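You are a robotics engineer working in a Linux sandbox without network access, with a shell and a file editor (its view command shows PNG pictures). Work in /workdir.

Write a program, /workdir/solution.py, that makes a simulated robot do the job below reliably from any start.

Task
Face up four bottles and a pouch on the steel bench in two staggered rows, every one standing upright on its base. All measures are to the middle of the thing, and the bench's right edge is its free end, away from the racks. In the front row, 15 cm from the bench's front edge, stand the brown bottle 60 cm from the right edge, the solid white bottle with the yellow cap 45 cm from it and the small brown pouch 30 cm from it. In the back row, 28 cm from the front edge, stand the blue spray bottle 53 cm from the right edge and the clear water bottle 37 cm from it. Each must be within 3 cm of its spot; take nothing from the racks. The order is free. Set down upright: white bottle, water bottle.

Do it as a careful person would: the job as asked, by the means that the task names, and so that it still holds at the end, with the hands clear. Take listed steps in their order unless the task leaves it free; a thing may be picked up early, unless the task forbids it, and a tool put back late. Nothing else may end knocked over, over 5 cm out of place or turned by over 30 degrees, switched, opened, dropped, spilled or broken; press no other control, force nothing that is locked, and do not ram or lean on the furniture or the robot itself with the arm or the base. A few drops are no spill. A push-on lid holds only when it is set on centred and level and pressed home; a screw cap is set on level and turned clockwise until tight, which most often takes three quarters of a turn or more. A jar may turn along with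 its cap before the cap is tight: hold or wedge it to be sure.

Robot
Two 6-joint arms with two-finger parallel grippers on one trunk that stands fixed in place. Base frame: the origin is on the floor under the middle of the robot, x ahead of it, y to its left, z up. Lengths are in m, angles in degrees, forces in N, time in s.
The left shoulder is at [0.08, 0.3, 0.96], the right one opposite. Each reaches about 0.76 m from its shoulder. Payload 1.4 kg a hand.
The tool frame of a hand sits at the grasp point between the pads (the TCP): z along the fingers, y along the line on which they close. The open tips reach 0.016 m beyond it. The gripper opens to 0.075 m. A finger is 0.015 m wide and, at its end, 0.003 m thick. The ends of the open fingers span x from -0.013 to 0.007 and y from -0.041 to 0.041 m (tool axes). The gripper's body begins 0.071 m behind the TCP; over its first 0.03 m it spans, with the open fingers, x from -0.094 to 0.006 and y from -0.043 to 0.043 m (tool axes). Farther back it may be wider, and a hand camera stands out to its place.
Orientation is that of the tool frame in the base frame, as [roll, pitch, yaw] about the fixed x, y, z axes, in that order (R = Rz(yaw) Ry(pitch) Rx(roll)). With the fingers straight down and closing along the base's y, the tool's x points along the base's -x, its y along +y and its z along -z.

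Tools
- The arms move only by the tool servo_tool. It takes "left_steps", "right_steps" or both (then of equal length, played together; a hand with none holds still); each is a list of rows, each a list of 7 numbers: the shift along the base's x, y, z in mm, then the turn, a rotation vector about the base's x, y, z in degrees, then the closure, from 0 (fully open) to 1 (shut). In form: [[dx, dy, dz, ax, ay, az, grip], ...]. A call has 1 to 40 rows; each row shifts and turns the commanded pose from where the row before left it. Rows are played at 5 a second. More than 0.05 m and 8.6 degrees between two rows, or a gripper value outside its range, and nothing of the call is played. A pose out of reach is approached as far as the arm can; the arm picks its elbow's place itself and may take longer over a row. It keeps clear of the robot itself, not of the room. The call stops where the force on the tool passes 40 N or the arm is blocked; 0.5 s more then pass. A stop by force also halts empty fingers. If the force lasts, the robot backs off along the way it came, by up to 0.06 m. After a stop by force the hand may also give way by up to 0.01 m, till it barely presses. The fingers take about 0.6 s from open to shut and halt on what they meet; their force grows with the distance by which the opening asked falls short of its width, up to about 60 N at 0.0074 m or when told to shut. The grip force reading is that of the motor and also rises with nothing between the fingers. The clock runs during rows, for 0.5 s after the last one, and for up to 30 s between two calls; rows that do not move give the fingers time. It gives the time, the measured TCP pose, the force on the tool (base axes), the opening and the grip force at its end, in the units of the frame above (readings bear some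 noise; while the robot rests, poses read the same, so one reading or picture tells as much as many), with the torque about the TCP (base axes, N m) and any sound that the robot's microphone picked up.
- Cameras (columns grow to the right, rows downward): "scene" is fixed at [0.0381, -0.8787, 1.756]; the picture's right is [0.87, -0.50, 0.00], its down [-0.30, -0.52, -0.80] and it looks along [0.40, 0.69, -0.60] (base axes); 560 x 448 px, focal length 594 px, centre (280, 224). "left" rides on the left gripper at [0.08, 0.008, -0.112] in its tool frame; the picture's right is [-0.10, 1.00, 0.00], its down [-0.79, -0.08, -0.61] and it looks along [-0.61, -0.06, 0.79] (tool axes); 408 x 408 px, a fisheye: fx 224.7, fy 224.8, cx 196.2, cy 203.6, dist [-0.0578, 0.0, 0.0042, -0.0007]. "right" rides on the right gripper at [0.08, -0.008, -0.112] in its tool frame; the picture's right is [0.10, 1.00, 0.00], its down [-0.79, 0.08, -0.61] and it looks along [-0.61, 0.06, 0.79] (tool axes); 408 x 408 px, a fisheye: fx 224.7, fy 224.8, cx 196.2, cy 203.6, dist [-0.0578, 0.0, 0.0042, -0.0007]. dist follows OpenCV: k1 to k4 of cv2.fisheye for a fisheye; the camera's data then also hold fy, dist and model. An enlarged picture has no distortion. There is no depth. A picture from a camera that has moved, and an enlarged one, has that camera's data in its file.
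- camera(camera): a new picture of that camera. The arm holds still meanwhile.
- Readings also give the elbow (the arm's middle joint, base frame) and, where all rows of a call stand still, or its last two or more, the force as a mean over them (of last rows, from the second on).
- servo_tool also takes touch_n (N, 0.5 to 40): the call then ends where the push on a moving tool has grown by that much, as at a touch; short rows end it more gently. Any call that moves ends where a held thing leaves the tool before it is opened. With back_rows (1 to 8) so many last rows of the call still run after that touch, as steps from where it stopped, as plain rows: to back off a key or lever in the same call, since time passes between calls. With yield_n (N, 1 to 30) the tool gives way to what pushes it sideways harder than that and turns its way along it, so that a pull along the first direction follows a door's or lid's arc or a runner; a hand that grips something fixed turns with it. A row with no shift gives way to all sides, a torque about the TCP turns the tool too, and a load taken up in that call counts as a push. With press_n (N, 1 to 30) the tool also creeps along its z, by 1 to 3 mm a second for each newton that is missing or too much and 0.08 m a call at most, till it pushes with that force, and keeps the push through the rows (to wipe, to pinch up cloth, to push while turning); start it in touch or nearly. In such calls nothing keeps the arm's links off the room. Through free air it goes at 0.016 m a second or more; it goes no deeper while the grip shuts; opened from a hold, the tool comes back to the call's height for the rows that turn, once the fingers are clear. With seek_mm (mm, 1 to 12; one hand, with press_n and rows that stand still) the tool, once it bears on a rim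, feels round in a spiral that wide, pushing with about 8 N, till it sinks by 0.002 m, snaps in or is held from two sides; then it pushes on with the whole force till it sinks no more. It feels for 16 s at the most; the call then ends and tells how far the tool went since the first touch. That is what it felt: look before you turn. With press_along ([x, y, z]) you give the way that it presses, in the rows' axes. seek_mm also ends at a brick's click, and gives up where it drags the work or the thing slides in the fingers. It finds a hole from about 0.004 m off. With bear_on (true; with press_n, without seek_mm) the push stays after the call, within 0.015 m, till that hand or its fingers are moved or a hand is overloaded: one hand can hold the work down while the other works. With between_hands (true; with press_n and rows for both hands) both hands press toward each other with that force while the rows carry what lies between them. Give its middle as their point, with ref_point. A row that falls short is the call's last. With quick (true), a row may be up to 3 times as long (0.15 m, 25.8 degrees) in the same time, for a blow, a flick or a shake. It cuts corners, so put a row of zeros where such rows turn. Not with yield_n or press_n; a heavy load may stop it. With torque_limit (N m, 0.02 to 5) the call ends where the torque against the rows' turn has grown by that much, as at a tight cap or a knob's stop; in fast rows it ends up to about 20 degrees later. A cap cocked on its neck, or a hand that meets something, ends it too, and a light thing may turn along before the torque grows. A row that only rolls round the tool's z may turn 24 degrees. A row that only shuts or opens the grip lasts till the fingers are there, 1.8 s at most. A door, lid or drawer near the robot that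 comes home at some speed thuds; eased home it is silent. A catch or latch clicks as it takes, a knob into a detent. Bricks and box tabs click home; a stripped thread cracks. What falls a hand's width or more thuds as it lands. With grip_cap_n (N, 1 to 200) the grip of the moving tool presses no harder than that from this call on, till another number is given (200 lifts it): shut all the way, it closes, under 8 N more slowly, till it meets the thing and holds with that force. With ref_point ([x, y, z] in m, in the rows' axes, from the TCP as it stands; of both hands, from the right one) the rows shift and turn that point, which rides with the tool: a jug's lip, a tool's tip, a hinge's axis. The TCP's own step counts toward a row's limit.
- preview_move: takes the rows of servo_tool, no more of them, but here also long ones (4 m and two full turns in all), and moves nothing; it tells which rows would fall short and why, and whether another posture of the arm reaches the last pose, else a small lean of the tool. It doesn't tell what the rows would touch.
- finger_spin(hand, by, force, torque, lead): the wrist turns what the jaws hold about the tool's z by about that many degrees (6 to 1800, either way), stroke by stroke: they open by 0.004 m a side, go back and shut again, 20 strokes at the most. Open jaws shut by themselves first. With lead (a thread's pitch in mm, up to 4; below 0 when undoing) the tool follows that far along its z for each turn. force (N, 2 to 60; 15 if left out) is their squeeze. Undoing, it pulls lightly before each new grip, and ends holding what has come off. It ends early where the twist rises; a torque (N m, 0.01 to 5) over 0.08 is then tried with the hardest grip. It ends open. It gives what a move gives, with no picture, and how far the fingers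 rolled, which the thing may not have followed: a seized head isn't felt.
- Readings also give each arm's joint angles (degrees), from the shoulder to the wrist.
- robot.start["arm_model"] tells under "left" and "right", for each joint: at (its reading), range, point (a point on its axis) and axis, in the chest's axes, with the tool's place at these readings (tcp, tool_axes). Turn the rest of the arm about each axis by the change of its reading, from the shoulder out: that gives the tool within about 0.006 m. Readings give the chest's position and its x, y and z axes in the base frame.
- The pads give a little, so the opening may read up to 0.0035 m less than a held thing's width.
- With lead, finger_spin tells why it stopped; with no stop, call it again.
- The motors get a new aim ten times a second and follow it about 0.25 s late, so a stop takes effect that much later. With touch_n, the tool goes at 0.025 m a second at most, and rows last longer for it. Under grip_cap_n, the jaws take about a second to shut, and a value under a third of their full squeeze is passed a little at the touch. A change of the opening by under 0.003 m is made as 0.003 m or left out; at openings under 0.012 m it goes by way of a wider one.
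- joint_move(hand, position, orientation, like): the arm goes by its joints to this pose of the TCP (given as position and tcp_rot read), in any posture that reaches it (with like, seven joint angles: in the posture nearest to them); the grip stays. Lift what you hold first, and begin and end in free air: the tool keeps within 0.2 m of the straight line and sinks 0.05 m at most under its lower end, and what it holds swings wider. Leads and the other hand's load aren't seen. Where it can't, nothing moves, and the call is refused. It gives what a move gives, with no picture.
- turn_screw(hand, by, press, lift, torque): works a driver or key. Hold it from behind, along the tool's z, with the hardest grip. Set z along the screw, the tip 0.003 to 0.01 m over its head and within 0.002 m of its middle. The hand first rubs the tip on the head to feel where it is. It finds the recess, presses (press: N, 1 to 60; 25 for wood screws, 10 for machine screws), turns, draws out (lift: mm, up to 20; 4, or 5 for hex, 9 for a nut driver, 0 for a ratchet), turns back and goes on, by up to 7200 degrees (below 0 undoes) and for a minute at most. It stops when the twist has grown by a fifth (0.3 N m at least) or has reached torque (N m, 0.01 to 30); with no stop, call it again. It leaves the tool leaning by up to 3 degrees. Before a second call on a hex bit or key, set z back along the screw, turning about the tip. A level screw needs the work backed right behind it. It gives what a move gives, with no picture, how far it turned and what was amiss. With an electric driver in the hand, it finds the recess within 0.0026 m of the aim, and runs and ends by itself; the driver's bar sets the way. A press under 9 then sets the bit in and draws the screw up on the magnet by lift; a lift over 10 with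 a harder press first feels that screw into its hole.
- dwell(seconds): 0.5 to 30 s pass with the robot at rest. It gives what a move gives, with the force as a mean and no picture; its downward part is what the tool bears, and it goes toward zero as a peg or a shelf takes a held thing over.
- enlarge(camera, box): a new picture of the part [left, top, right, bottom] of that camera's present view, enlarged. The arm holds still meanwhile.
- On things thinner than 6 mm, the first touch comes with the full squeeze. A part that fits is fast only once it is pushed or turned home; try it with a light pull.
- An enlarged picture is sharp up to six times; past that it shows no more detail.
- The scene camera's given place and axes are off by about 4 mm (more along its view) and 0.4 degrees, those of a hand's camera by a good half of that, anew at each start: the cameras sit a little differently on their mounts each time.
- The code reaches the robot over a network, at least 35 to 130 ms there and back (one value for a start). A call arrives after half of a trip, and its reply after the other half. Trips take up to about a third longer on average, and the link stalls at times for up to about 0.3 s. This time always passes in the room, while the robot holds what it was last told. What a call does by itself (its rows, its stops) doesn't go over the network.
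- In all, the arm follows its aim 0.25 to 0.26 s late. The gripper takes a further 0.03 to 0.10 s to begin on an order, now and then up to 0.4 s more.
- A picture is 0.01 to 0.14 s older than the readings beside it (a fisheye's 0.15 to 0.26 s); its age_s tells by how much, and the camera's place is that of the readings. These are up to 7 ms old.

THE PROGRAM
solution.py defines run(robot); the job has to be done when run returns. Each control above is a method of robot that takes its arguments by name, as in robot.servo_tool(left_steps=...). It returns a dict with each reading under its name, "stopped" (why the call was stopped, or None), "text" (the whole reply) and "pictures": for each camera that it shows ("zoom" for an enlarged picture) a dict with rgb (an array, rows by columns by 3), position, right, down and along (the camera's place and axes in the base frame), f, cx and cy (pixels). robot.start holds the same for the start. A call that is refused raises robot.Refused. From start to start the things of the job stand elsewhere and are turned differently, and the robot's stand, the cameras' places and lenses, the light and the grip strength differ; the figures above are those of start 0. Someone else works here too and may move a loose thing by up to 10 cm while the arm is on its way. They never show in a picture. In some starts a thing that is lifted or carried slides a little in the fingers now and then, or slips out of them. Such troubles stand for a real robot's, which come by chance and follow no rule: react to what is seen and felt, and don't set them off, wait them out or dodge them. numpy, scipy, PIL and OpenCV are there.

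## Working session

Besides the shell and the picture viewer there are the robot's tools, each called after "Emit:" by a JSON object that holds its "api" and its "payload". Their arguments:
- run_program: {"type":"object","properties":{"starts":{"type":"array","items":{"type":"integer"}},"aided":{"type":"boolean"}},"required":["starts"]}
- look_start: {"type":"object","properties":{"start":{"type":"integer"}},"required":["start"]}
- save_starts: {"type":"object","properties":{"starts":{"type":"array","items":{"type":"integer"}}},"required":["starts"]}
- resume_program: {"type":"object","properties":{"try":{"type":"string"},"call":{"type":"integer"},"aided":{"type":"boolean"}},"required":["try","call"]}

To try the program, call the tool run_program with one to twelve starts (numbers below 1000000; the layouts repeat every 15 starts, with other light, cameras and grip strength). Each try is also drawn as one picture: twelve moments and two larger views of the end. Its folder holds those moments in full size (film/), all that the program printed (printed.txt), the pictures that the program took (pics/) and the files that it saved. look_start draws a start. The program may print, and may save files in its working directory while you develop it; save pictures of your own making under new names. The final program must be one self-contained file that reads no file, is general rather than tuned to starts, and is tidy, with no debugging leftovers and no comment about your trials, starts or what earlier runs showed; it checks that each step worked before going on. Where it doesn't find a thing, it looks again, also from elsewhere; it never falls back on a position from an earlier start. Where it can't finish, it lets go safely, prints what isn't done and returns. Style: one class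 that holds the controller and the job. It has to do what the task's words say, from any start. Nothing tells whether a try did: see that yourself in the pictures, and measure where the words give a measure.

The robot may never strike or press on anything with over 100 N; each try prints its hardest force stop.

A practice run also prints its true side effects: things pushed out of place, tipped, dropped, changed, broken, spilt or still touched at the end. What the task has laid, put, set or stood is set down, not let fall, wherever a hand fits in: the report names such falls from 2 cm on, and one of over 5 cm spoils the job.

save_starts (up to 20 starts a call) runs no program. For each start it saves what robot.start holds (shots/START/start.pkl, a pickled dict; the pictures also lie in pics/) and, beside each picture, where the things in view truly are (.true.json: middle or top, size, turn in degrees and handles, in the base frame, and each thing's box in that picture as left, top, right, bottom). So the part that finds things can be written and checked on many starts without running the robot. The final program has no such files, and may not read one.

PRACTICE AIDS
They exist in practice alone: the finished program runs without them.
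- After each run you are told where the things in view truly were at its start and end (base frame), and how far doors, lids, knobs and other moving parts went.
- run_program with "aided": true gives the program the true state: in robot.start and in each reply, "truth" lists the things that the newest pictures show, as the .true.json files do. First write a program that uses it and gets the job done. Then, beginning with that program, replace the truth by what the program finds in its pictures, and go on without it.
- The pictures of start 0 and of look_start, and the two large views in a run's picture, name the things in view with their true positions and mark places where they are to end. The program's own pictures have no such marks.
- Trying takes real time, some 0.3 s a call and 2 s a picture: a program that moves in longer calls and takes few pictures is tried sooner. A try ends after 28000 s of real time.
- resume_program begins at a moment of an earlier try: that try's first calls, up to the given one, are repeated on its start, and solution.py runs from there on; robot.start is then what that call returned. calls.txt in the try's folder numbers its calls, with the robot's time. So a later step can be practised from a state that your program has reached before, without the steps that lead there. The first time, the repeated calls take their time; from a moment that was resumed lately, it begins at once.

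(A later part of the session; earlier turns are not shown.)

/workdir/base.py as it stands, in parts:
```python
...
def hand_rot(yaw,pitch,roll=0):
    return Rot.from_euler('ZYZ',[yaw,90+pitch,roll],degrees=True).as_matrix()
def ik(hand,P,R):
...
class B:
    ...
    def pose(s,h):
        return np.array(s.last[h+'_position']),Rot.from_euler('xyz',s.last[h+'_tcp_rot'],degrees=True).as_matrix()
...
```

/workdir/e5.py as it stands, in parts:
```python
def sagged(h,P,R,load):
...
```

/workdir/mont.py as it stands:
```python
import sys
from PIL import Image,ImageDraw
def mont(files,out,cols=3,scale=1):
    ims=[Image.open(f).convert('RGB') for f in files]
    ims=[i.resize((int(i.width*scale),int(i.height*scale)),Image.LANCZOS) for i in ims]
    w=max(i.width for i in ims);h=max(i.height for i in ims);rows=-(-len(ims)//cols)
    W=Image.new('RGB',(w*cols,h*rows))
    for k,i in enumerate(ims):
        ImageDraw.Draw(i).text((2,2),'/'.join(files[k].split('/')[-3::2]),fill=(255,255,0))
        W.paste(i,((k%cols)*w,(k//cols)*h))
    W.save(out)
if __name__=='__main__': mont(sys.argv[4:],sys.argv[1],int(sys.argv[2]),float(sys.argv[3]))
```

View /workdir/runs/008_start6/film.png

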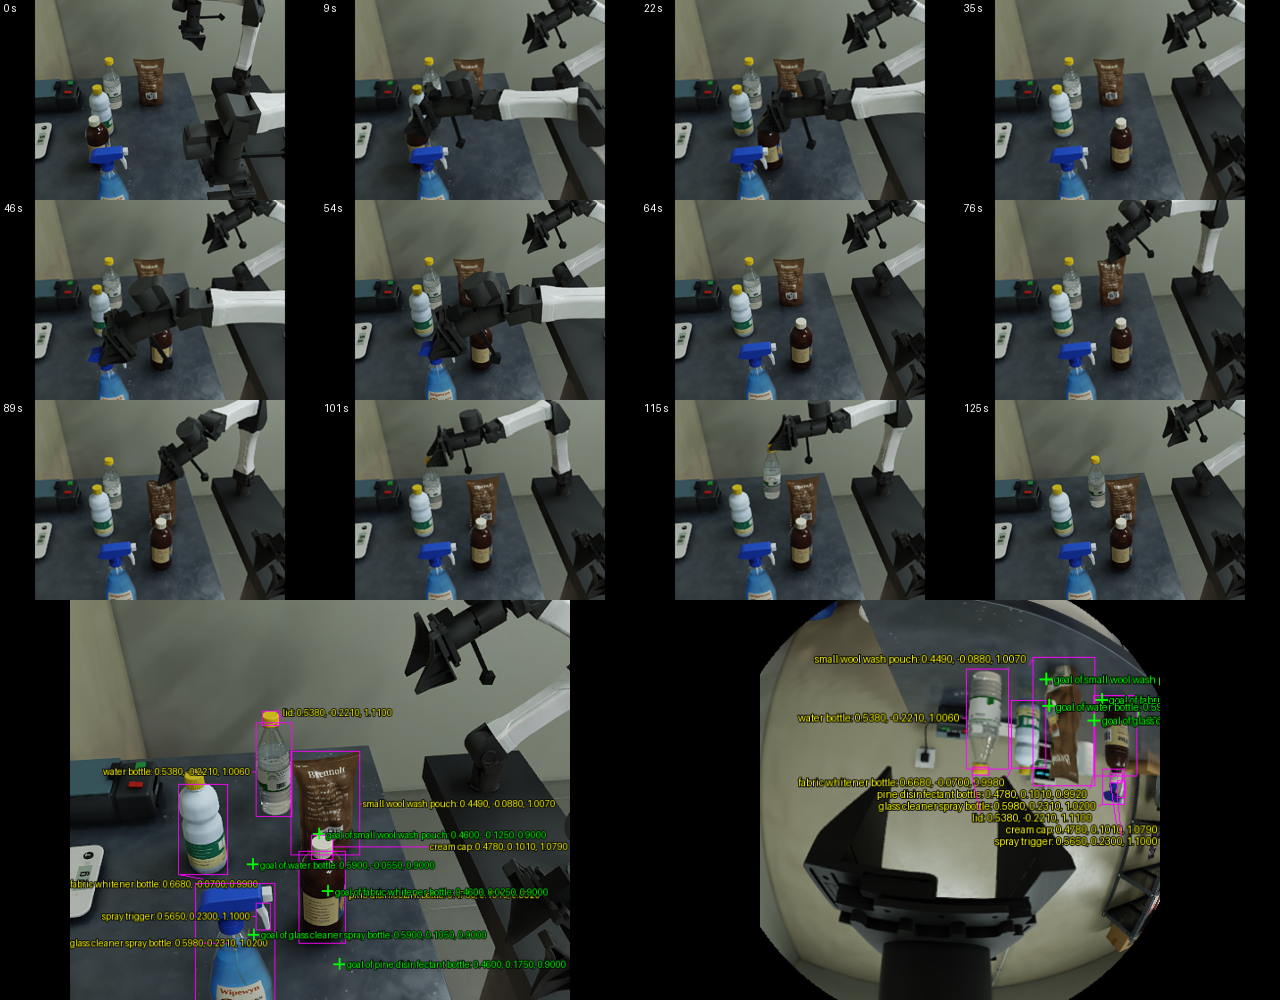

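```bash
cd /workdir && sed -n 1,5p runs/008_start6/printed.txt | cut -c1-150; cat > k2.py <<'E'
from base import *
exec(open('e5.py').read().split('def run')[0])
for n,h,P,yaw,pitch in(('brown','left',[.668,.07,1.107],-15,10),('water','right',[.634,-.22,1.134],0,12),('pouch','right',[.489,-.219,1.12],0,35),('spray','left',[.617,.241,1.15],0,18),('white0','right',[.705,-.02,1.117],22,8)):
    P=np.array(P);R=hand_rot(yaw,pitch)
    for L in(1.5,3,4.5,6,7.5):
        P2,R2=sagged(h,P,R,L);q,D=ik(h,P2,R2);q0,D0=ik(h,P,R)
        print(n,L,np.round((P2-P)*1000,1),round(np.degrees(Rot.from_matrix(R2@R.T).magnitude()),1),None if q is None else np.round(q-q0,1),round(D0,3),round(D,3))
E
python3 k2.py; python3 -c "
import pickle
L=pickle.load(open('runs/008_start6/log.pkl','rb'))
for t,o in L[2:4]:
    print(t);print(o['read']['text'])
"
```

```text
left t 2.9 to [0.25 0.3  1.1 ] err [-1.4  0.6  1.1] [ 0.1105  0.4998 -0.0327] F [-0.2, 1.8, 2.5] gap 0.075 0.0 q [-0.3, -52.7, 0.0, 119.9, 56.3, 89.8,
right t 2.9 to [ 0.25 -0.3   1.1 ] err [-1.1  0.3 -0.2] [-0.0017  0.4     0.5   ] F [0.2, -3.6, 3.8] gap 0.075 0.1 q [-0.6, -52.9, 0.0, 120.4, 55.9, 8
== pine
at       t 10.1 r   9 err [ 0.1  0.7 -0.9] [-0.3 -0.   0.2] Fz 0.0 gap 0.075 | thing [0. 0. 0.] 0 -90.0 None
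shut     t 12.2 r  12 err [ 1.9 -0.6  5.1] [-1.4 -1.1 -0.1] Fz 1.9 gap 0.0276 | thing [ 0. -1.  1.] 1 -90.0 None
brown 1.5 [ 1.7 -0.7 19.5] 3.1 [-0.  -0.6  0.  -0.7 -1.9  0.   0. ] 0.464 0.466
brown 3 [ 3.3 -1.4 39. ] 6.3 [-0.  -0.9  0.  -1.7 -3.7  0.   0. ] 0.464 0.468
brown 4.5 [ 5.  -2.1 58.6] 9.4 [-0.  -1.   0.  -3.  -5.5  0.  -0. ] 0.464 0.47
brown 6 [ 6.7 -2.8 78.1] 12.6 [-0.  -0.9  0.  -4.7 -7.1  0.  -0. ] 0.464 0.473
brown 7.5 [ 8.3 -3.5 97.6] 15.7 [-0.  -0.4  0.  -6.8 -8.5 -0.  -0. ] 0.464 0.477
water 1.5 [ 1.9  0.4 17.6] 3.0 [ 0.  -0.5  0.  -0.6 -1.9  0.   0. ] 0.429 0.431
water 3 [ 3.9  0.7 35.1] 6.1 [-0.  -0.9  0.  -1.4 -3.8 -0.  -0. ] 0.429 0.432
water 4.5 [ 5.8  1.1 52.7] 9.1 [ 0.  -1.   0.  -2.3 -5.7  0.   0. ] 0.429 0.435
water 6 [ 7.8  1.5 70.2] 12.1 [-0.  -1.   0.  -3.5 -7.6 -0.   0. ] 0.429 0.438
water 7.5 [ 9.7  1.8 87.8] 15.1 [ 0.  -0.9  0.  -4.9 -9.4  0.   0. ] 0.429 0.441
pouch 1.5 [ 3.8  1.  10.6] 2.3 [ 0.  -0.4  0.  -0.4 -1.5  0.   0. ] 0.417 0.418
pouch 3 [ 7.6  1.9 21.2] 4.7 [-0.  -0.8  0.  -0.9 -3.   0.  -0. ] 0.417 0.419
pouch 4.5 [11.5  2.9 31.8] 7.0 [ 0.  -1.1  0.  -1.3 -4.6  0.   0. ] 0.417 0.42
pouch 6 [15.3  3.9 42.4] 9.3 [ 0.  -1.3  0.  -1.8 -6.2  0.   0. ] 0.417 0.421
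pouch 7.5 [19.1  4.9 53. ] 11.6 [ 0.  -1.5  0.  -2.2 -7.9  0.   0. ] 0.417 0.423
spray 1.5 [ 2.3 -0.3 16.3] 2.9 [ 0.  -0.5  0.  -0.6 -1.8  0.   0. ] 0.448 0.449
spray 3 [ 4.6 -0.7 32.5] 5.8 [ 0.  -0.9  0.  -1.3 -3.7  0.   0. ] 0.448 0.45
spray 4.5 [ 6.9 -1.  48.8] 8.7 [ 0.  -1.1  0.  -2.1 -5.5  0.  -0. ] 0.448 0.452
spray 6 [ 9.2 -1.3 65. ] 11.6 [ 0.  -1.1  0.  -3.1 -7.4  0.   0. ] 0.448 0.454
spray 7.5 [11.5 -1.7 81.3] 14.5 [ 0.  -1.   0.  -4.3 -9.2  0.  -0. ] 0.448 0.457
white0 1.5 [ 0.6  0.3 21. ] 3.2 [ 0.  -0.5  0.  -1.  -1.8  0.   0. ] 0.508 0.509
white0 3 [ 1.3  0.6 42. ] 6.5 [ 0.  -0.4  0.  -3.  -3.1  0.   0. ] 0.508 0.511
white0 4.5 [ 1.9  0.8 63. ] 9.7 [ 0.   0.6  0.  -6.6 -3.7  0.   0. ] 0.508 0.513
white0 6 [ 2.5  1.1 84. ] 12.9 [  0.    3.5   0.  -14.2  -2.2   0.    0. ] 0.508 0.516
white0 7.5 [  3.1   1.4 105. ] 16.2 None 0.508 0.519
shut
clock: 12.2
left_position: [0.6699, 0.0694, 1.0871]
left_tcp_rot: [-173.2, 81.4, 171.6]
left_force: [0.3, -0.1, 1.9]
left_mean force: [-0.19, -0.63, 1.35]
left_torque: [-0.08, 0.14, -0.03]
left_finger_gap: 0.0276
left_grip_force: 49.9
left_joint angles: [22.4, 34.6, 0.0, 71.7, -7.6, 97.0, 2.1]
left_elbow: [0.217, 0.235, 1.1771]
right_position: [0.2489, -0.2996, 1.0994]
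right_tcp_rot: [180.0, 56.6, -179.5]
right_force: [0.3, -2.2, 2.2]
right_mean force: [0.12, -2.03, 2.18]
right_torque: [-0.02, 0.06, 0.07]
right_finger_gap: 0.075
right_grip_force: 0.0
right_joint angles: [-0.6, -52.9, 0.0, 120.4, 55.9, 89.0, -0.6]
right_elbow: [-0.1309, -0.298, 1.1189]
left joints allow a turn about the tool's z of: [120.0, -110.0]
chest position: [0.0001, -0.0001, 0.9601]
chest axes: [[1.0, 0.0, 0.0], [0.0, 1.0, 0.0], [0.0, 0.0, 1.0]]
up
clock: 20.1
left_position: [0.6684, 0.0687, 1.0899]
left_tcp_rot: [180.0, 76.5, 164.7]
left_force: [-3.0, 2.0, -4.5]
left_mean force: [-3.72, 1.7, -3.98]
left_torque: [0.05, 0.06, 0.0]
left_finger_gap: 0.0276
left_grip_force: 49.6
left_joint angles: [22.5, 36.4, 0.0, 63.6, 3.6, 97.0, 1.7]
left_elbow: [0.223, 0.232, 1.172]
right_position: [0.2488, -0.2995, 1.0989]
right_tcp_rot: [180.0, 56.6, -179.5]
right_force: [0.0, -0.1, 0.0]
right_mean force: [-0.3, -0.5, 0.02]
right_torque: [0.01, 0.02, -0.01]
right_finger_gap: 0.075
right_grip_force: 0.0
right_joint angles: [-0.6, -53.0, 0.0, 120.5, 55.9, 89.0, -0.6]
right_elbow: [-0.1309, -0.298, 1.1189]
left joints allow a turn about the tool's z of: [120.0, -110.0]
chest position: [0.0002, -0.0001, 0.9601]
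chest axes: [[1.0, 0.0, -0.0001], [0.0, 1.0, 0.0], [0.0001, 0.0, 1.0]]
stops so far: 1
```

```bash
cd /workdir && cat >> base.py <<'E'
def fkq(h,q):
    s=1 if h=='left' else -1;q=np.radians(q);a=-s*q[0]
    er=np.array([np.cos(a),np.sin(a),0]);n=np.array([-np.sin(a),np.cos(a),0]);up=np.array([0,0,1.])
    d=lambda t:np.sin(t)*er+np.cos(t)*up
    S=np.array([.06,.3*s,.96])+.02*er;E=S+.264*d(q[1]);J5=E+np.hypot(.245,.06)*d(q[1]+q[3]-np.arctan2(.06,.245))
    pe=q[1]+q[3]+q[4];W=J5+.074*d(pe);side=s*(q[5]-np.pi/2)
    z=np.cos(side)*d(pe)+np.sin(side)*n;x0=d(pe+np.pi/2);y0=np.cross(z,x0);q7=-s*q[6]
    x=np.cos(q7)*x0+np.sin(q7)*y0;R=np.stack([x,np.cross(z,x),z],1)
    P=W+.1663*z+.044*x
    return P,R,[(P-p)@er for p in(S,E,J5)]
def sagged(h,P,R,load):
    q,D=ik(h,P,R);r=fkq(h,q)[2];q[[1,3,4]]-=np.degrees(load*np.array(r)/[80,80,10])
    return fkq(h,q)[:2]
E
cat > e6.py <<'E'
def run(robot):
    import time
    t0=time.time()
    b=B(robot);A=np.array
    def T(n): return [t for t in b.last['truth'] if n in t['name']][0]
    def play(h,poses,**kw):
        rows=[]
        for P,R in poses:
            rows+=b.rows(h,P,R,0,0,1);b.cmd[h]=(P,R)
        b.last=robot.servo_tool(**{h+'_steps':[list(map(float,r)) for r in rows]},**kw)
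        if b.last['stopped'] or 'reach' in b.last['text']: print('STOP',b.last['stopped'],[l for l in b.last['text'].split('\n') if 'reach' in l]);return False
        return True
    def quiet(h,P,R,step=.04,ang=7,rest=1,n=None):
        n=n or b.rows(h,P,R,step,ang)
        b.last=robot.servo_tool(**{h+'_steps':[list(map(float,r)) for r in b.rows(h,P,R,step,ang,n)+[[0]*6+[b.grip[h]]]*rest]});b.cmd[h]=(P,R)
    def rep(tag,P,R):
        Pm,Rm=b.pose(h);t=T(n);o=b.last;Pc,Rc=b.cmd[h]
        print('%-7s t%5.1f r%3d'%(tag,o['clock'],time.time()-t0),'err',np.round((Pm-P)*1000),np.round(np.degrees(Rot.from_matrix(Rm@R.T).as_rotvec()),1),'lag %.0f %.1f'%(np.linalg.norm(Pc-Pm)*1000,np.degrees(Rot.from_matrix(Rm@Rc.T).magnitude())),'| thing',np.round((A(t['centre'])-c0)*1000-(P-G)*[1000,1000,0]),t.get('tilt'))
    def resync():
        P,R=b.pose(h);b.last=robot.joint_move(hand=h,position=list(map(float,G)),orientation=list(map(float,Rot.from_matrix(R0).as_euler('xyz',degrees=True))),like=b.last[h+'_joint angles']);b.cmd[h]=(G,R0);rep('sync',G,R0)
    if b.cmd['left'][0][2]<.95: quiet('left',A([.27,.3,1.0]),hand_rot(0,85))
    quiet('left',A([.25,.3,1.1]),hand_rot(0,33))
    b.last['truth']=robot.camera(camera='scene')['truth']
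    n,h,z,yaw,pitch='pine','left',1.082,-15,10
    c0=A(T(n)['centre']);G=c0.copy();G[2]=z;R0=R=hand_rot(yaw,pitch);u=A([np.cos(np.radians(yaw)),np.sin(np.radians(yaw)),0])
    quiet(h,A([.3,G[1]-u[1]*.3,1.13]),R);quiet(h,G-.09*u,R);quiet(h,G,R,step=.02)
    b.grip[h]=1;quiet(h,G,R,rest=4);rep('shut',G,R)
    U=G+[0,0,.025]
    def ramp(L,k): return [sagged(h,G+(U-G)*f,R,L*f) for f in np.arange(1,k+1)/k]
    for L,k in((6,6),(6,12),(5,6)):
        ok=play(h,ramp(L,k));rep('ramp%d'%k,U,R)
        if ok:
            b.last=robot.dwell(seconds=1);rep('dwell',U,R)
            ok=play(h,[b.cmd[h]]*6);rep('rest',U,R)
        if ok:
            ok=play(h,[sagged(h,U+[0,0,.002*i],R,L) for i in range(1,7)]);rep('creep',U,R)
        if ok: ok=play(h,ramp(L,k)[::-1]+[(G,R)]);rep('down',G,R)
        if not ok: resync()
E
python3 -c "
from base import *
for h in('left','right'):
    P=np.array([.6,.1,1.1]);R=hand_rot(20,15,5);q,D=ik(h,P,R);P2,R2,r=fkq(h,q);print(P2-P,abs(R2-R).max(),r)
"; cat base.py e6.py > solution.py
```

```text
[ 0. -0.  0.] 2.220446049250313e-16 [np.float64(0.5430671944580647), np.float64(0.40629242785679903), np.float64(0.1557644407207335)]
[ 0. -0.  0.] 2.220446049250313e-16 [np.float64(0.6502037961268567), np.float64(0.4550167924832322), np.float64(0.2121165493100815)]
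```

Emit:
{"api": "run_program", "payload": {"starts": [6,2], "aided": true}}

```text
start 6: the program ran to its end; ended at 33 s after 18 calls; force stops 0; side effects: pine is still touched; pine/cap is still touched; picture: runs/009_start6/film.png
truly, at the start (base frame, m): pine disinfectant bottle middle [0.668, 0.07, 0.992], turned -90.0 degrees; bench front strip top [0.44, 0.265, 0.9], turned -90.0 degrees; fabric whitener bottle middle [0.668, -0.07, 0.998], turned -90.0 degrees; glass cleaner spray bottle middle [0.617, 0.241, 1.02], turned 0.0 degrees; water bottle middle [0.634, -0.22, 1.006], turned 85.0 degrees; small wool wash pouch middle [0.489, -0.219, 1.007], turned 0.0 degrees; spray trigger middle [0.584, 0.241, 1.1], turned to -0.0 degrees (shut 0.0, open 20.0); cream cap middle [0.668, 0.07, 1.079], turned -90.0 degrees
truly, at the end (base frame, m): pine disinfectant bottle middle [0.671, 0.069, 0.993], turned -92.0 degrees; bench front strip top [0.44, 0.265, 0.9], turned -90.0 degrees; fabric whitener bottle middle [0.668, -0.07, 0.998], turned -90.0 degrees; glass cleaner spray bottle middle [0.617, 0.241, 1.02], turned 0.0 degrees; water bottle middle [0.634, -0.22, 1.006], turned 85.0 degrees; small wool wash pouch middle [0.489, -0.219, 1.007], turned 0.0 degrees; cream cap middle [0.671, 0.066, 1.08], turned -92.0 degrees; yellow cap middle [0.668, -0.07, 1.089], turned -90.0 degrees; spray trigger middle [0.584, 0.241, 1.1], turned to -0.0 degrees (shut 0.0, open 20.0); lid middle [0.634, -0.22, 1.11], turned 85.0 degrees; kitchen scale tare button middle [0.884, -0.093, 0.919], slid to -0.0 (shut 0.0, open 0.002); printer power switch middle [0.809, -0.225, 0.975], turned to 8.0 degrees (shut 8.0, open -8.0);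 kitchen scale middle [0.968, -0.035, 0.909], turned -88.0 degrees; measuring jug middle [0.93, 0.335, 0.972], turned -90.0 degrees; green print key middle [0.809, -0.29, 0.974], slid to -0.0 (shut 0.0, open 0.004); ticket printer middle [0.872, -0.26, 0.937], turned -90.0 degrees
truly, parts that move: spray trigger turns from 0 (shut) to 20 (open) degrees: -0 at the start, -0 to -0 on the way, -0 at the end; kitchen scale tare button slides from 0 (shut) to 2 (open) mm: -0 at the start, -0 to -0 on the way, -0 at the end; printer power switch turns from 8 (shut) to -8 (open) degrees: 8 at the start, 8 to 8 on the way, 8 at the end; green print key slides from 0 (shut) to 4 (open) mm: -0 at the start, -0 to -0 on the way, -0 at the end
shut    t 10.7 r  8 err [-3. -1.  6.] [-0.9 -0.6 -0. ] lag 7 1.1 | thing [ 0. -2.  1.] 1
ramp6   t 12.5 r 11 err [-3. -1. 14.] [-0.9 -1.7 -0.4] lag 65 10.6 | thing [ 1. -1. 30.] 2
dwell   t 14.1 r 13 err [-3. -1. 14.] [-0.9 -1.7 -0.4] lag 65 10.6 | thing [ 2. -1. 31.] 2
rest    t 15.9 r 16 err [-3. -1. 14.] [-0.9 -1.7 -0.4] lag 65 10.6 | thing [ 2. -1. 31.] 3
STOP stopped in row 6 (left hand): the arm was blocked; the commanded pose is now the measured one []
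creep   t 18.2 r 24 err [ -9.   0. -16.] [ 1.9  5.3 -0.4] lag 107 18.2 | thing [-16.   6.   4.] 8
sync    t 19.2 r 25 err [ 3. -3.  7.] [-0.7 -0.9 -0.2] lag 8 1.1 | thing [ 5. -1.  2.] 2
STOP stopped in row 12 (left hand): the arm was blocked (hand on something outside); the commanded pose is now the measured one []
ramp12  t 22.7 r 30 err [ -3.  -2. -17.] [ 0.5  2.2 -0.4] lag 97 14.9 | thing [-5.  2.  3.] 5
sync    t 23.5 r 32 err [ 2. -3.  7.] [-0.8 -0.9 -0.4] lag 7 1.3 | thing [ 4. -2.  2.] 2
ramp6   t 25.3 r 35 err [-1. -2. -3.] [-0.3  0.3 -0.3] lag 69 10.7 | thing [-1.  1. 14.] 3
dwell   t 26.9 r 37 err [-1. -1. -3.] [-0.3  0.3 -0.3] lag 69 10.7 | thing [ 0.  0. 14.] 3
rest    t 28.7 r 40 err [-1. -1. -2.] [-0.3  0.3 -0.2] lag 68 10.7 | thing [ 0.  0. 14.] 3
creep   t 30.5 r 43 err [-2. -1. 13.] [-0.4 -0.  -0.3] lag 65 10.3 | thing [ 0.  0. 29.] 2
down    t 32.5 r 46 err [ 0. -1.  7.] [-0.6 -0.5 -0.3] lag 7 0.8 | thing [ 3. -1.  1.] 2

start 2: the program ran to its end; ended at 41 s after 22 calls; force stops 0; side effects: pine/cap is still touched; picture: runs/009_start2/film.png
truly, at the start (base frame, m): pine disinfectant bottle middle [0.705, 0.137, 0.992], turned -90.0 degrees; bench front strip top [0.49, 0.315, 0.9], turned -90.0 degrees; fabric whitener bottle middle [0.705, -0.003, 0.998], turned -90.0 degrees; glass cleaner spray bottle middle [0.663, 0.263, 1.02], turned 0.0 degrees; water bottle middle [0.68, -0.178, 1.006], turned -75.0 degrees; small wool wash pouch middle [0.506, -0.17, 1.007], turned 0.0 degrees; spray trigger middle [0.63, 0.263, 1.1], turned to -0.0 degrees (shut 0.0, open 20.0); left cupboard door middle [0.397, 0.261, 0.499], turned to 0.0 degrees (shut 0.0, open 100.0); right cupboard door middle [0.397, -0.131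, 0.499], turned to 0.0 degrees (shut 0.0, open 100.0)
truly, at the end (base frame, m): pine disinfectant bottle middle [0.705, 0.133, 0.994], turned -91.0 degrees; bench front strip top [0.49, 0.315, 0.9], turned -90.0 degrees; fabric whitener bottle middle [0.705, -0.003, 0.998], turned -90.0 degrees; glass cleaner spray bottle middle [0.663, 0.263, 1.02], turned 0.0 degrees; water bottle middle [0.68, -0.178, 1.006], turned -75.0 degrees; small wool wash pouch middle [0.506, -0.17, 1.007], turned 0.0 degrees; cream cap middle [0.708, 0.133, 1.08], turned -91.0 degrees; yellow cap middle [0.705, -0.003, 1.089], turned -90.0 degrees; lid middle [0.68, -0.178, 1.11], turned -75.0 degrees; printer power switch middle [0.859, -0.175, 0.975], turned to 8.0 degrees (shut 8.0, open -8.0); kitchen scale middle [1.005, 0.032, 0.909], turned -88.0 degrees; measuring jug middle [0.98, 0.385, 0.972], turned -90.0 degrees; green print key middle [0.859, -0.24, 0.974], slid to -0.0 (shut 0.0, open 0.004); ticket printer middle [0.922, -0.21, 0.937], turned -90.0 degrees; right cupboard door middle [0.397, -0.131, 0.499], turned to 0.0 degrees (shut 0.0, open 100.0); printer lid middle [0.955, -0.21, 0.979], turned to -0.0 degrees (shut 0.0, open 100.0)
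truly, parts that move: spray trigger turns from 0 (shut) to 20 (open) degrees: -0 at the start, -0 to -0 on the way, -0 at the end; left cupboard door turns from 0 (shut) to 100 (open) degrees: 0 at the start, 0 to 0 on the way, 0 at the end; right cupboard door turns from 0 (shut) to 100 (open) degrees: 0 at the start, 0 to 0 on the way, 0 at the end; printer power switch turns from 8 (shut) to -8 (open) degrees: 8 at the start, 8 to 8 on the way, 8 at the end; green print key slides from 0 (shut) to 4 (open) mm: -0 at the start, -0 to -0 on the way, -0 at the end; printer lid turns from 0 (shut) to 100 (open) degrees: -0 at the start, -0 to -0 on the way, -0 at the end
shut    t 11.8 r  9 err [-2.  2.  4.] [-0.3 -0.5  0.2] lag 5 0.7 | thing [0. 0. 1.] 0
ramp6   t 13.6 r 11 err [-2.  2.  7.] [-0.4 -1.1  0.1] lag 74 11.5 | thing [ 0. -1. 26.] 0
dwell   t 15.2 r 13 err [-2.  1.  8.] [-0.5 -1.2  0.1] lag 74 11.4 | thing [ 0. -1. 26.] 0
rest    t 16.9 r 14 err [-2.  1.  8.] [-0.5 -1.2  0.1] lag 74 11.4 | thing [ 0. -1. 26.] 0
creep   t 18.7 r 24 err [-2.  0. 23.] [-0.5 -1.5  0.1] lag 70 11.1 | thing [ 1. -1. 42.] 1
down    t 20.6 r 28 err [-0. -1.  4.] [-0.2 -0.4  0. ] lag 4 0.4 | thing [ 1. -1.  1.] 1
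ramp12  t 23.6 r 33 err [-1. -1.  0.] [-0.2 -0.4  0. ] lag 81 12.3 | thing [-1. -2. 18.] 1
dwell   t 25.2 r 34 err [-1. -1.  0.] [-0.2 -0.4  0. ] lag 81 12.3 | thing [-1. -2. 18.] 1
rest    t 26.9 r 36 err [-1. -1.  0.] [-0.2 -0.4  0. ] lag 81 12.3 | thing [-1. -2. 18.] 1
creep   t 28.7 r 43 err [-2.  1. 22.] [-0.4 -1.2  0. ] lag 71 11.4 | thing [ 0. -2. 39.] 0
down    t 32.0 r 47 err [-1. -0.  5.] [-0.1 -0.9 -0. ] lag 5 0.9 | thing [ 1. -2.  1.] 0
ramp6   t 33.8 r 50 err [-4. -0. -3.] [ 0.1  0.6 -0.1] lag 71 11.2 | thing [-5. -2. 14.] 2
dwell   t 35.3 r 52 err [-4.  0. -3.] [ 0.   0.6 -0.1] lag 71 11.2 | thing [-5. -3. 14.] 2
rest    t 37.1 r 53 err [-4.  0. -3.] [0.1 0.6 0. ] lag 71 11.2 | thing [-5. -3. 15.] 2
creep   t 38.8 r 55 err [-3.  0. 13.] [-0.   0.3  0. ] lag 66 10.9 | thing [-4. -3. 31.] 2
down    t 40.8 r 58 err [ 2. -1.  6.] [-0.2 -0.7 -0.1] lag 6 0.7 | thing [ 0. -4.  2.] 3
```

```bash
cd /workdir && python3 - <<'E'
s=open('e6.py').read()
s=s[:s.index("    U=G+[0,0,.025]")]
s=s.replace("'lag %.0f %.1f'","np.round(ik(h,Pc,Rc)[0]-o[h+'_joint angles'],1)[[1,3,4]],'lag %.0f %.1f'")
s+='''
    for L in(-3,-4,-4.5,-5,-5.5,-6,-6.5,-7,-7.5,-8,-9):
        ok=play(h,[sagged(h,G,R,L)] if L<-3 else [sagged(h,G,R,l) for l in(-1,-2,-3)]);rep('push%.1f'%L,G,R)
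        if not ok: break
    resync()
    U=G+[0,0,.025]
    ok=play(h,[sagged(h,G+(U-G)*f,R,5*f) for f in np.arange(1,7)/6]);rep('ramp',U,R)
    for i in range(1,12):
        ok=play(h,[sagged(h,U+[0,0,.004*i],R,5)]);rep('creep%d'%i,U,R)
        if not ok: break
    resync()
    b.grip[h]=0;quiet(h,G,R,rest=3);quiet(h,G-.09*u,R);quiet(h,A([.4,.3,1.1]),hand_rot(0,60))
    b.grip[h]=1;R=hand_rot(0,65);P=A([.45,.35,.93]);quiet(h,P,R);P[2]=.91;quiet(h,P.copy(),R)
    for i in range(1,12):
        ok=play(h,[(P-[0,0,.008*i],R)]);rep('bench%d'%i,P,R);print(b.last[h+'_force'])
        if not ok: break
'''
open('e7.py','w').write(s)
E
cat base.py e7.py > solution.py
```

```text
(no output)
```

Emit:
{"api": "run_program", "payload": {"starts": [6], "aided": true}}

```text
start 6: the program ran to its end; ended at 50 s after 45 calls; force stops 1, the hardest at 40 N; side effects: none; picture: runs/010_start6/film.png
truly, at the start (base frame, m): pine disinfectant bottle middle [0.668, 0.07, 0.992], turned -90.0 degrees; bench front strip top [0.44, 0.265, 0.9], turned -90.0 degrees; fabric whitener bottle middle [0.668, -0.07, 0.998], turned -90.0 degrees; glass cleaner spray bottle middle [0.617, 0.241, 1.02], turned 0.0 degrees; water bottle middle [0.634, -0.22, 1.006], turned 85.0 degrees; small wool wash pouch middle [0.489, -0.219, 1.007], turned 0.0 degrees; spray trigger middle [0.584, 0.241, 1.1], turned to -0.0 degrees (shut 0.0, open 20.0); cream cap middle [0.668, 0.07, 1.079], turned -90.0 degrees
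truly, at the end (base frame, m): pine disinfectant bottle middle [0.667, 0.076, 0.992], turned -92.0 degrees; bench front strip top [0.44, 0.265, 0.9], turned -90.0 degrees; fabric whitener bottle middle [0.668, -0.07, 0.998], turned -90.0 degrees; glass cleaner spray bottle middle [0.617, 0.241, 1.02], turned 0.0 degrees; water bottle middle [0.634, -0.22, 1.006], turned 85.0 degrees; small wool wash pouch middle [0.489, -0.219, 1.007], turned 0.0 degrees; spray trigger middle [0.584, 0.241, 1.1], turned to -0.0 degrees (shut 0.0, open 20.0); top bench drawer middle [0.49, 0.657, 0.744], slid to 0.0 (shut 0.0, open 0.4); cream cap middle [0.667, 0.076, 1.079], turned -92.0 degrees; microfibre cloth middle [0.442, 0.763, 0.903], its own corners [[0.331, 0.878, 0.903], [0.326, 0.66, 0.904], [0.546, 0.653, 0.903], [0.551, 0.871, 0.904]], 100% lying open; left cupboard door middle [0.347, 0.211, 0.499], turned to 0.0 degrees (shut 0.0, open 100.0)
truly, parts that move: spray trigger turns from 0 (shut) to 20 (open) degrees: -0 at the start, -0 to -0 on the way, -0 at the end; kitchen scale tare button slides from 0 (shut) to 2 (open) mm: -0 at the start, -0 to -0 on the way, -0 at the end; printer power switch turns from 8 (shut) to -8 (open) degrees: 8 at the start, 8 to 8 on the way, 8 at the end; green print key slides from 0 (shut) to 4 (open) mm: -0 at the start, -0 to -0 on the way, -0 at the end; top bench drawer slides from 0 (shut) to 400 (open) mm: 0 at the start, 0 to 0 on the way, 0 at the end; left cupboard door turns from 0 (shut) to 100 (open) degrees: 0 at the start, 0 to 0 on the way, 0 at the end
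.  3. 35.] 3
creep5  t 26.6 r 44 err [-2.  0. 24.] [-0.5 -0.4 -0.1] [-1.6 -2.4 -6. ] lag 62 9.9 | thing [-1.  1. 40.] 2
creep6  t 27.4 r 52 err [-2. -0. 28.] [-0.5 -0.4 -0.2] [-1.5 -2.4 -6.1] lag 62 9.9 | thing [-1.  2. 44.] 2
creep7  t 28.2 r 62 err [-2.  0. 31.] [-0.5 -0.4 -0.2] [-1.5 -2.7 -5.8] lag 63 9.9 | thing [-1.  2. 47.] 2
creep8  t 29.0 r 70 err [-2. -1. 35.] [-0.5 -0.4 -0.2] [-1.4 -2.9 -5.7] lag 63 9.9 | thing [-1.  2. 51.] 2
creep9  t 29.8 r 76 err [-2.  0. 40.] [-0.5 -0.4 -0.2] [-1.4 -2.8 -5.8] lag 62 9.9 | thing [-1.  3. 56.] 3
STOP stopped in row 1 (left hand): the arm was blocked; the commanded pose is now the measured one []
creep10 t 31.1 r 84 err [-9.  1. -2.] [ 2.5  7.3 -0.2] [ -2.9  -3.5 -11.8] lag 108 18.2 | thing [-20.  10.  17.] 10
sync    t 32.1 r 88 err [ 0. -2.  7.] [-0.5 -0.4 -0.2] [ 0.   1.1 -0.8] lag 8 0.6 | thing [1. 2. 2.] 3
bench1  t 41.3 r 95 err [ 0. -1. 18.] [ 0.2 -0.6 -0. ] [ 1.9  3.4 -4.7] lag 26 0.6 | thing [ 217. -274.    0.] 0
[0.8, 0.3, 1.7]
bench2  t 42.1 r 96 err [ 0. -0. 13.] [ 0.2 -0.7 -0. ] [ 2.2  3.6 -5.2] lag 29 0.7 | thing [ 217. -274.    0.] 0
[-0.7, -1.7, 5.6]
bench3  t 43.0 r 96 err [ 0. -0. 12.] [ 0.2 -0.9 -0. ] [ 2.9  4.6 -6.6] lag 36 0.9 | thing [ 217. -274.    0.] 0
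[1.8, -0.2, 10.4]
bench4  t 43.8 r 97 err [ 0. -1. 12.] [ 0.3 -1.3 -0.1] [ 4.   5.  -7.5] lag 44 1.3 | thing [ 217. -274.    0.] 0
[-0.4, 0.6, 13.7]
bench5  t 44.6 r 97 err [ 0. -1. 11.] [ 0.4 -2.  -0.1] [ 5.2  5.  -8.2] lag 51 2.0 | thing [ 217. -274.    0.] 0
[-3.0, -1.0, 17.2]
bench6  t 45.4 r 98 err [ 0. -1. 10.] [ 0.4 -2.5 -0.1] [ 6.3  5.2 -9. ] lag 59 2.5 | thing [ 217. -274.    0.] 0
[-5.0, -0.2, 19.5]
bench7  t 46.2 r 98 err [-0. -1. 10.] [ 0.5 -2.9 -0. ] [  7.4   5.5 -10. ] lag 66 2.9 | thing [ 217. -274.    0.] 0
[-7.0, -1.7, 23.6]
bench8  t 47.0 r 99 err [-0. -1.  8.] [ 0.5 -3.1 -0. ] [  8.4   5.7 -10.9] lag 72 3.1 | thing [ 217. -274.    0.] 0
[-8.4, -0.1, 26.0]
bench9  t 47.8 r 99 err [-1. -1.  5.] [ 0.6 -3.3 -0.1] [  9.3   5.8 -11.8] lag 77 3.4 | thing [ 217. -274.    0.] 0
[-11.0, -1.9, 29.5]
bench10 t 48.8 r100 err [-1. -0.  4.] [ 0.6 -3.5  0. ] [ 10.4   6.2 -13. ] lag 84 3.6 | thing [ 217. -274.    0.] 0
[-16.8, -2.3, 32.3]
STOP stopped in row 1 (left hand): the force on the tool passed its limit at 40 N (the readings are from after the stop); the commanded pose is now the measured one []
bench11 t 49.8 r101 err [-6. -3. 13.] [ 0.1 -2.9 -0.2] [ 12.5   7.7 -17.3] lag 101 2.9 | thing [ 217. -274.    0.] 0
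[-2.9, -1.6, 5.0]
```

```bash
cd /workdir && head -24 runs/010_start6/printed.txt | cut -c1-150
```

```text
shut    t 10.7 r  8 err [-2. -0.  6.] [-0.6 -0.5  0.1] [ 0.8 -0.5  0.2] lag 6 0.8 | thing [ 0. -1.  1.] 1
push-3.0 t 11.9 r 10 err [-2. -0.  4.] [-0.7 -0.   0.4] [2.  0.6 3.9] lag 43 6.6 | thing [ 0. -1.  1.] 1
push-4.0 t 12.8 r 11 err [-2.  0.  3.] [-0.7 -0.   0.3] [2.3 1.  5.3] lag 55 8.7 | thing [ 0. -1.  1.] 0
push-4.5 t 13.7 r 13 err [-2.  0.  3.] [-1.   0.   0.4] [2.6 1.2 6. ] lag 61 9.9 | thing [ 0. -1.  1.] 0
push-5.0 t 14.5 r 14 err [-2. -1.  2.] [-0.9 -0.   0.4] [2.8 1.3 6.7] lag 67 10.9 | thing [ 0. -1.  1.] 0
push-5.5 t 15.3 r 15 err [-2. -0.  2.] [-1.   0.1  0.4] [3.  1.4 7.3] lag 73 11.9 | thing [ 0. -1.  1.] 0
push-6.0 t 16.1 r 17 err [-2.  0.  2.] [-0.9  0.2  0.5] [3.2 1.7 7.8] lag 79 12.8 | thing [0. 0. 1.] 0
push-6.5 t 16.9 r 18 err [-2.  1.  2.] [-0.9  0.2  0.6] [3.5 1.8 8.4] lag 85 13.9 | thing [0. 0. 1.] 0
push-7.0 t 17.7 r 19 err [-2.  0.  2.] [-0.9  0.4  0.5] [3.6 2.2 8.8] lag 91 14.7 | thing [1. 0. 1.] 0
push-7.5 t 18.5 r 20 err [-2.  0.  1.] [-1.   0.4  0.6] [3.8 2.3 9.5] lag 97 15.8 | thing [1. 0. 1.] 0
STOP stopped in row 1 (left hand): the arm was blocked; the commanded pose is now the measured one []
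push-8.0 t 19.9 r 22 err [-1. -0.  6.] [-1.9 -0.1  0.7] [ 4.1  2.8 10.4] lag 109 17.7 | thing [ 1. -1.  1.] 0
sync    t 20.7 r 24 err [-2. -1.  6.] [-1.5 -0.1  0.2] [0.5 0.  0. ] lag 6 1.5 | thing [ 1. -1.  1.] 0
ramp    t 22.5 r 26 err [-2. -1.  1.] [-0.4 -0.  -0.1] [-1.8 -2.4 -6.2] lag 65 10.3 | thing [ 0.  2. 17.] 2
creep1  t 23.3 r 28 err [-2. -1.  6.] [-0.4 -0.1 -0.2] [-1.7 -2.4 -6.1] lag 65 10.2 | thing [ 0.  1. 22.] 2
creep2  t 24.2 r 29 err [-2.  0. 11.] [-0.4 -0.2 -0.1] [-1.6 -2.4 -6.1] lag 63 10.1 | thing [-1.  2. 27.] 2
creep3  t 25.0 r 30 err [-2.  0. 15.] [-0.5 -0.3 -0.2] [-1.6 -2.4 -6.1] lag 63 10.0 | thing [-1.  2. 32.] 2
creep4  t 25.8 r 36 err [-2.  0. 18.] [-0.4 -0.3 -0.1] [-1.5 -2.7 -5.9] lag 63 10.0 | thing [-1.  3. 35.] 3
creep5  t 26.6 r 44 err [-2.  0. 24.] [-0.5 -0.4 -0.1] [-1.6 -2.4 -6. ] lag 62 9.9 | thing [-1.  1. 40.] 2
creep6  t 27.4 r 52 err [-2. -0. 28.] [-0.5 -0.4 -0.2] [-1.5 -2.4 -6.1] lag 62 9.9 | thing [-1.  2. 44.] 2
creep7  t 28.2 r 62 err [-2.  0. 31.] [-0.5 -0.4 -0.2] [-1.5 -2.7 -5.8] lag 63 9.9 | thing [-1.  2. 47.] 2
creep8  t 29.0 r 70 err [-2. -1. 35.] [-0.5 -0.4 -0.2] [-1.4 -2.9 -5.7] lag 63 9.9 | thing [-1.  2. 51.] 2
creep9  t 29.8 r 76 err [-2.  0. 40.] [-0.5 -0.4 -0.2] [-1.4 -2.8 -5.8] lag 62 9.9 | thing [-1.  3. 56.] 3
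STOP stopped in row 1 (left hand): the arm was blocked; the commanded pose is now the measured one []
```

```bash
cd /workdir && cat runs/010_start6/calls.txt | sed -n 17,32p; ls runs/010_start6 runs/010_start6/film; cat > e8.py <<'E'
def run(robot):
    import time
    A=np.array;h='left';b=B(robot);t0=time.time()
    G=A([.668,.07,1.082]);R=hand_rot(-15,10);U=G+[0,0,.025];b.grip[h]=1
    b.cmd[h]=sagged(h,U+[0,0,.036],R,5)
    def rep(tag):
        o=b.last;Pm,Rm=b.pose(h);t=[t for t in o['truth'] if 'pine' in t['name']][0];Pc,Rc=b.cmd[h]
        print(tag,o['clock'],round(time.time()-t0),Pm,o['left_finger_gap'],o['left_grip_force'],'lag %.0f %.1f'%(np.linalg.norm(Pc-Pm)*1000,np.degrees(Rot.from_matrix(Rm@Rc.T).magnitude())),t['centre'],t['tilt'],o['stopped'])
    b.last['truth']=robot.camera(camera='scene')['truth'];rep('start')
    for i in range(4):
        b.last=robot.dwell(seconds=.5);rep('dwell')
    for i in range(10,14):
        P,R2=sagged(h,U+[0,0,.004*i],R,5);rows=b.rows(h,P,R2,0,0,1);b.cmd[h]=(P,R2)
        b.last=robot.servo_tool(left_steps=[list(map(float,r)) for r in rows]);rep('creep')
        if b.last['stopped']: print(b.last['text']);break
E
cat base.py e8.py > solution.py
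```

```text
17 20.7 s joint_move
18 22.5 s servo_tool
19 23.3 s servo_tool
20 24.2 s servo_tool
21 25.0 s servo_tool
22 25.8 s servo_tool
23 26.6 s servo_tool
24 27.4 s servo_tool
25 28.2 s servo_tool
26 29.0 s servo_tool
27 29.8 s servo_tool
28 31.1 s servo_tool
29 32.1 s joint_move
30 33.9 s servo_tool
31 35.3 s servo_tool
32 37.7 s servo_tool
runs/010_start6:
calls.txt
film
film.png
pics
printed.txt
solution.py

runs/010_start6/film:
00_0s.png
01_3s.png
02_9s.png
03_14s.png
04_20s.png
05_25s.png
06_25s.png
07_31s.png
08_38s.png
09_43s.png
10_49s.png
11_50s.png
```

Emit:
{"api": "resume_program", "payload": {"try": "010_start6", "call": 27, "aided": true}}

```text
start 6: the program ran to its end; ended at 38 s after 9 calls; force stops 0; side effects: pine/cap is still touched; picture: runs/011_start6/film.png
truly, at the start (base frame, m): pine disinfectant bottle middle [0.668, 0.07, 0.992], turned -90.0 degrees; bench front strip top [0.44, 0.265, 0.9], turned -90.0 degrees; fabric whitener bottle middle [0.668, -0.07, 0.998], turned -90.0 degrees; glass cleaner spray bottle middle [0.617, 0.241, 1.02], turned 0.0 degrees; water bottle middle [0.634, -0.22, 1.006], turned 85.0 degrees; small wool wash pouch middle [0.489, -0.219, 1.007], turned 0.0 degrees; spray trigger middle [0.584, 0.241, 1.1], turned to -0.0 degrees (shut 0.0, open 20.0); cream cap middle [0.668, 0.07, 1.079], turned -90.0 degrees
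truly, at the end (base frame, m): pine disinfectant bottle middle [0.666, 0.073, 1.063], turned -91.0 degrees; bench front strip top [0.44, 0.265, 0.9], turned -90.0 degrees; fabric whitener bottle middle [0.668, -0.07, 0.998], turned -90.0 degrees; glass cleaner spray bottle middle [0.617, 0.241, 1.02], turned 0.0 degrees; stock bench top [0.828, 0.265, 0.9], turned -90.0 degrees; water bottle middle [0.634, -0.22, 1.006], turned 85.0 degrees; small wool wash pouch middle [0.489, -0.219, 1.007], turned 0.0 degrees; cream cap middle [0.668, 0.069, 1.149], turned -91.0 degrees; yellow cap middle [0.668, -0.07, 1.089], turned -90.0 degrees; spray trigger middle [0.584, 0.241, 1.1], turned to -0.0 degrees (shut 0.0, open 20.0); lid middle [0.634, -0.22, 1.11], turned 85.0 degrees; kitchen scale tare button middle [0.884, -0.093, 0.919], slid to -0.0 (shut 0.0, open 0.002); printer power switch middle [0.809, -0.225, 0.975], turned to 8.0 degrees (shut 8.0, open -8.0); kitchen scale middle [0.968, -0.035, 0.909], turned -88.0 degrees; measuring jug middle [0.93, 0.335, 0.972], turned -90.0 degrees; green print key middle [0.809, -0.29, 0.974], slid to -0.0 (shut 0.0, open 0.004)
truly, parts that move: spray trigger turns from 0 (shut) to 20 (open) degrees: -0 at the start, -0 to -0 on the way, -0 at the end; kitchen scale tare button slides from 0 (shut) to 2 (open) mm: -0 at the start, -0 to -0 on the way, -0 at the end; printer power switch turns from 8 (shut) to -8 (open) degrees: 8 at the start, 8 to 8 on the way, 8 at the end; green print key slides from 0 (shut) to 4 (open) mm: -0 at the start, -0 to -0 on the way, -0 at the end
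start 29.8 3 [0.6659 0.07   1.1466] 0.0282 50.1 lag 62 9.9 [0.667, 0.073, 1.048] 3 None
dwell 31.0 18 [0.6659 0.0699 1.1467] 0.0282 50.0 lag 62 9.8 [0.666, 0.072, 1.048] 2 None
dwell 32.1 31 [0.6659 0.0699 1.1468] 0.0282 50.0 lag 62 9.8 [0.667, 0.072, 1.048] 3 None
dwell 33.2 44 [0.6659 0.0699 1.1468] 0.0282 50.1 lag 62 9.8 [0.667, 0.073, 1.048] 3 None
dwell 34.3 58 [0.666  0.0699 1.1468] 0.0279 50.4 lag 62 9.8 [0.666, 0.072, 1.048] 3 None
creep 35.1 69 [0.666  0.07   1.1507] 0.0282 49.8 lag 62 9.9 [0.666, 0.072, 1.052] 2 None
creep 35.9 77 [0.6656 0.0703 1.1546] 0.0282 50.1 lag 62 9.8 [0.665, 0.072, 1.055] 2 None
creep 36.8 86 [0.666  0.0701 1.1591] 0.0279 50.4 lag 61 9.8 [0.666, 0.073, 1.06] 3 None
creep 37.5 94 [0.6662 0.0699 1.1619] 0.0279 50.0 lag 62 9.8 [0.666, 0.073, 1.063] 3 None
```

```bash
cd /workdir && python3 mont.py /tmp/m.png 2 1 runs/010_start6/film/06_25s.png runs/010_start6/film/07_31s.png
```

```text
(no output)
```

View /tmp/m.png

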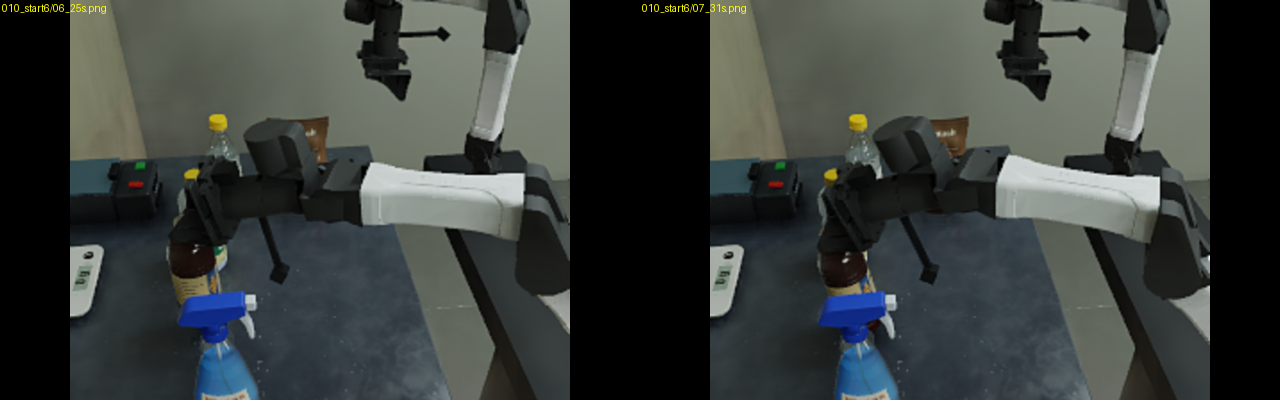

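```bash
cd /workdir && python3 - <<'E'
s=open('e7.py').read()
s=s[:s.index("    for L in(-3,")]
s=s.replace("    def resync():\n        P,R=b.pose(h);","    def resync(G=None):\n        G=A([*b.pose(h)[0][:2],1.082]);")
s=s.replace("b.cmd[h]=(G,R0);rep('sync',G,R0)","b.cmd[h]=(G,R0);return G")
s+='''
    L=5.3;up=A([0,0,.025]);X=G.copy()
    def lift(X):
        ok=play(h,[sagged(h,X+up*f,R,L*f) for f in np.arange(1,6)/5]);rep('lift',X+up,R)
    def line(X,d,k): return [sagged(h,X+up+A(d)*f,R,L) for f in np.arange(1,k+1)/k]
    lift(X)
    for tag,d,k in(('rest25',[0,0,0],25),('fast',[-.15,.03,0],10),('slow',[.15,-.03,0],30),('vslow',[-.03,0,0],25),('rest12',[0,0,0],12),('rest12',[0,0,0],12),('mid',[.03,0,0],10)):
        ok=play(h,line(X,d,k));X=X+d;rep(tag,X+up,R)
        if not ok: X=resync();lift(X)
'''
open('e9.py','w').write(s)
E
cat base.py e9.py > solution.py
```

```text
(no output)
```

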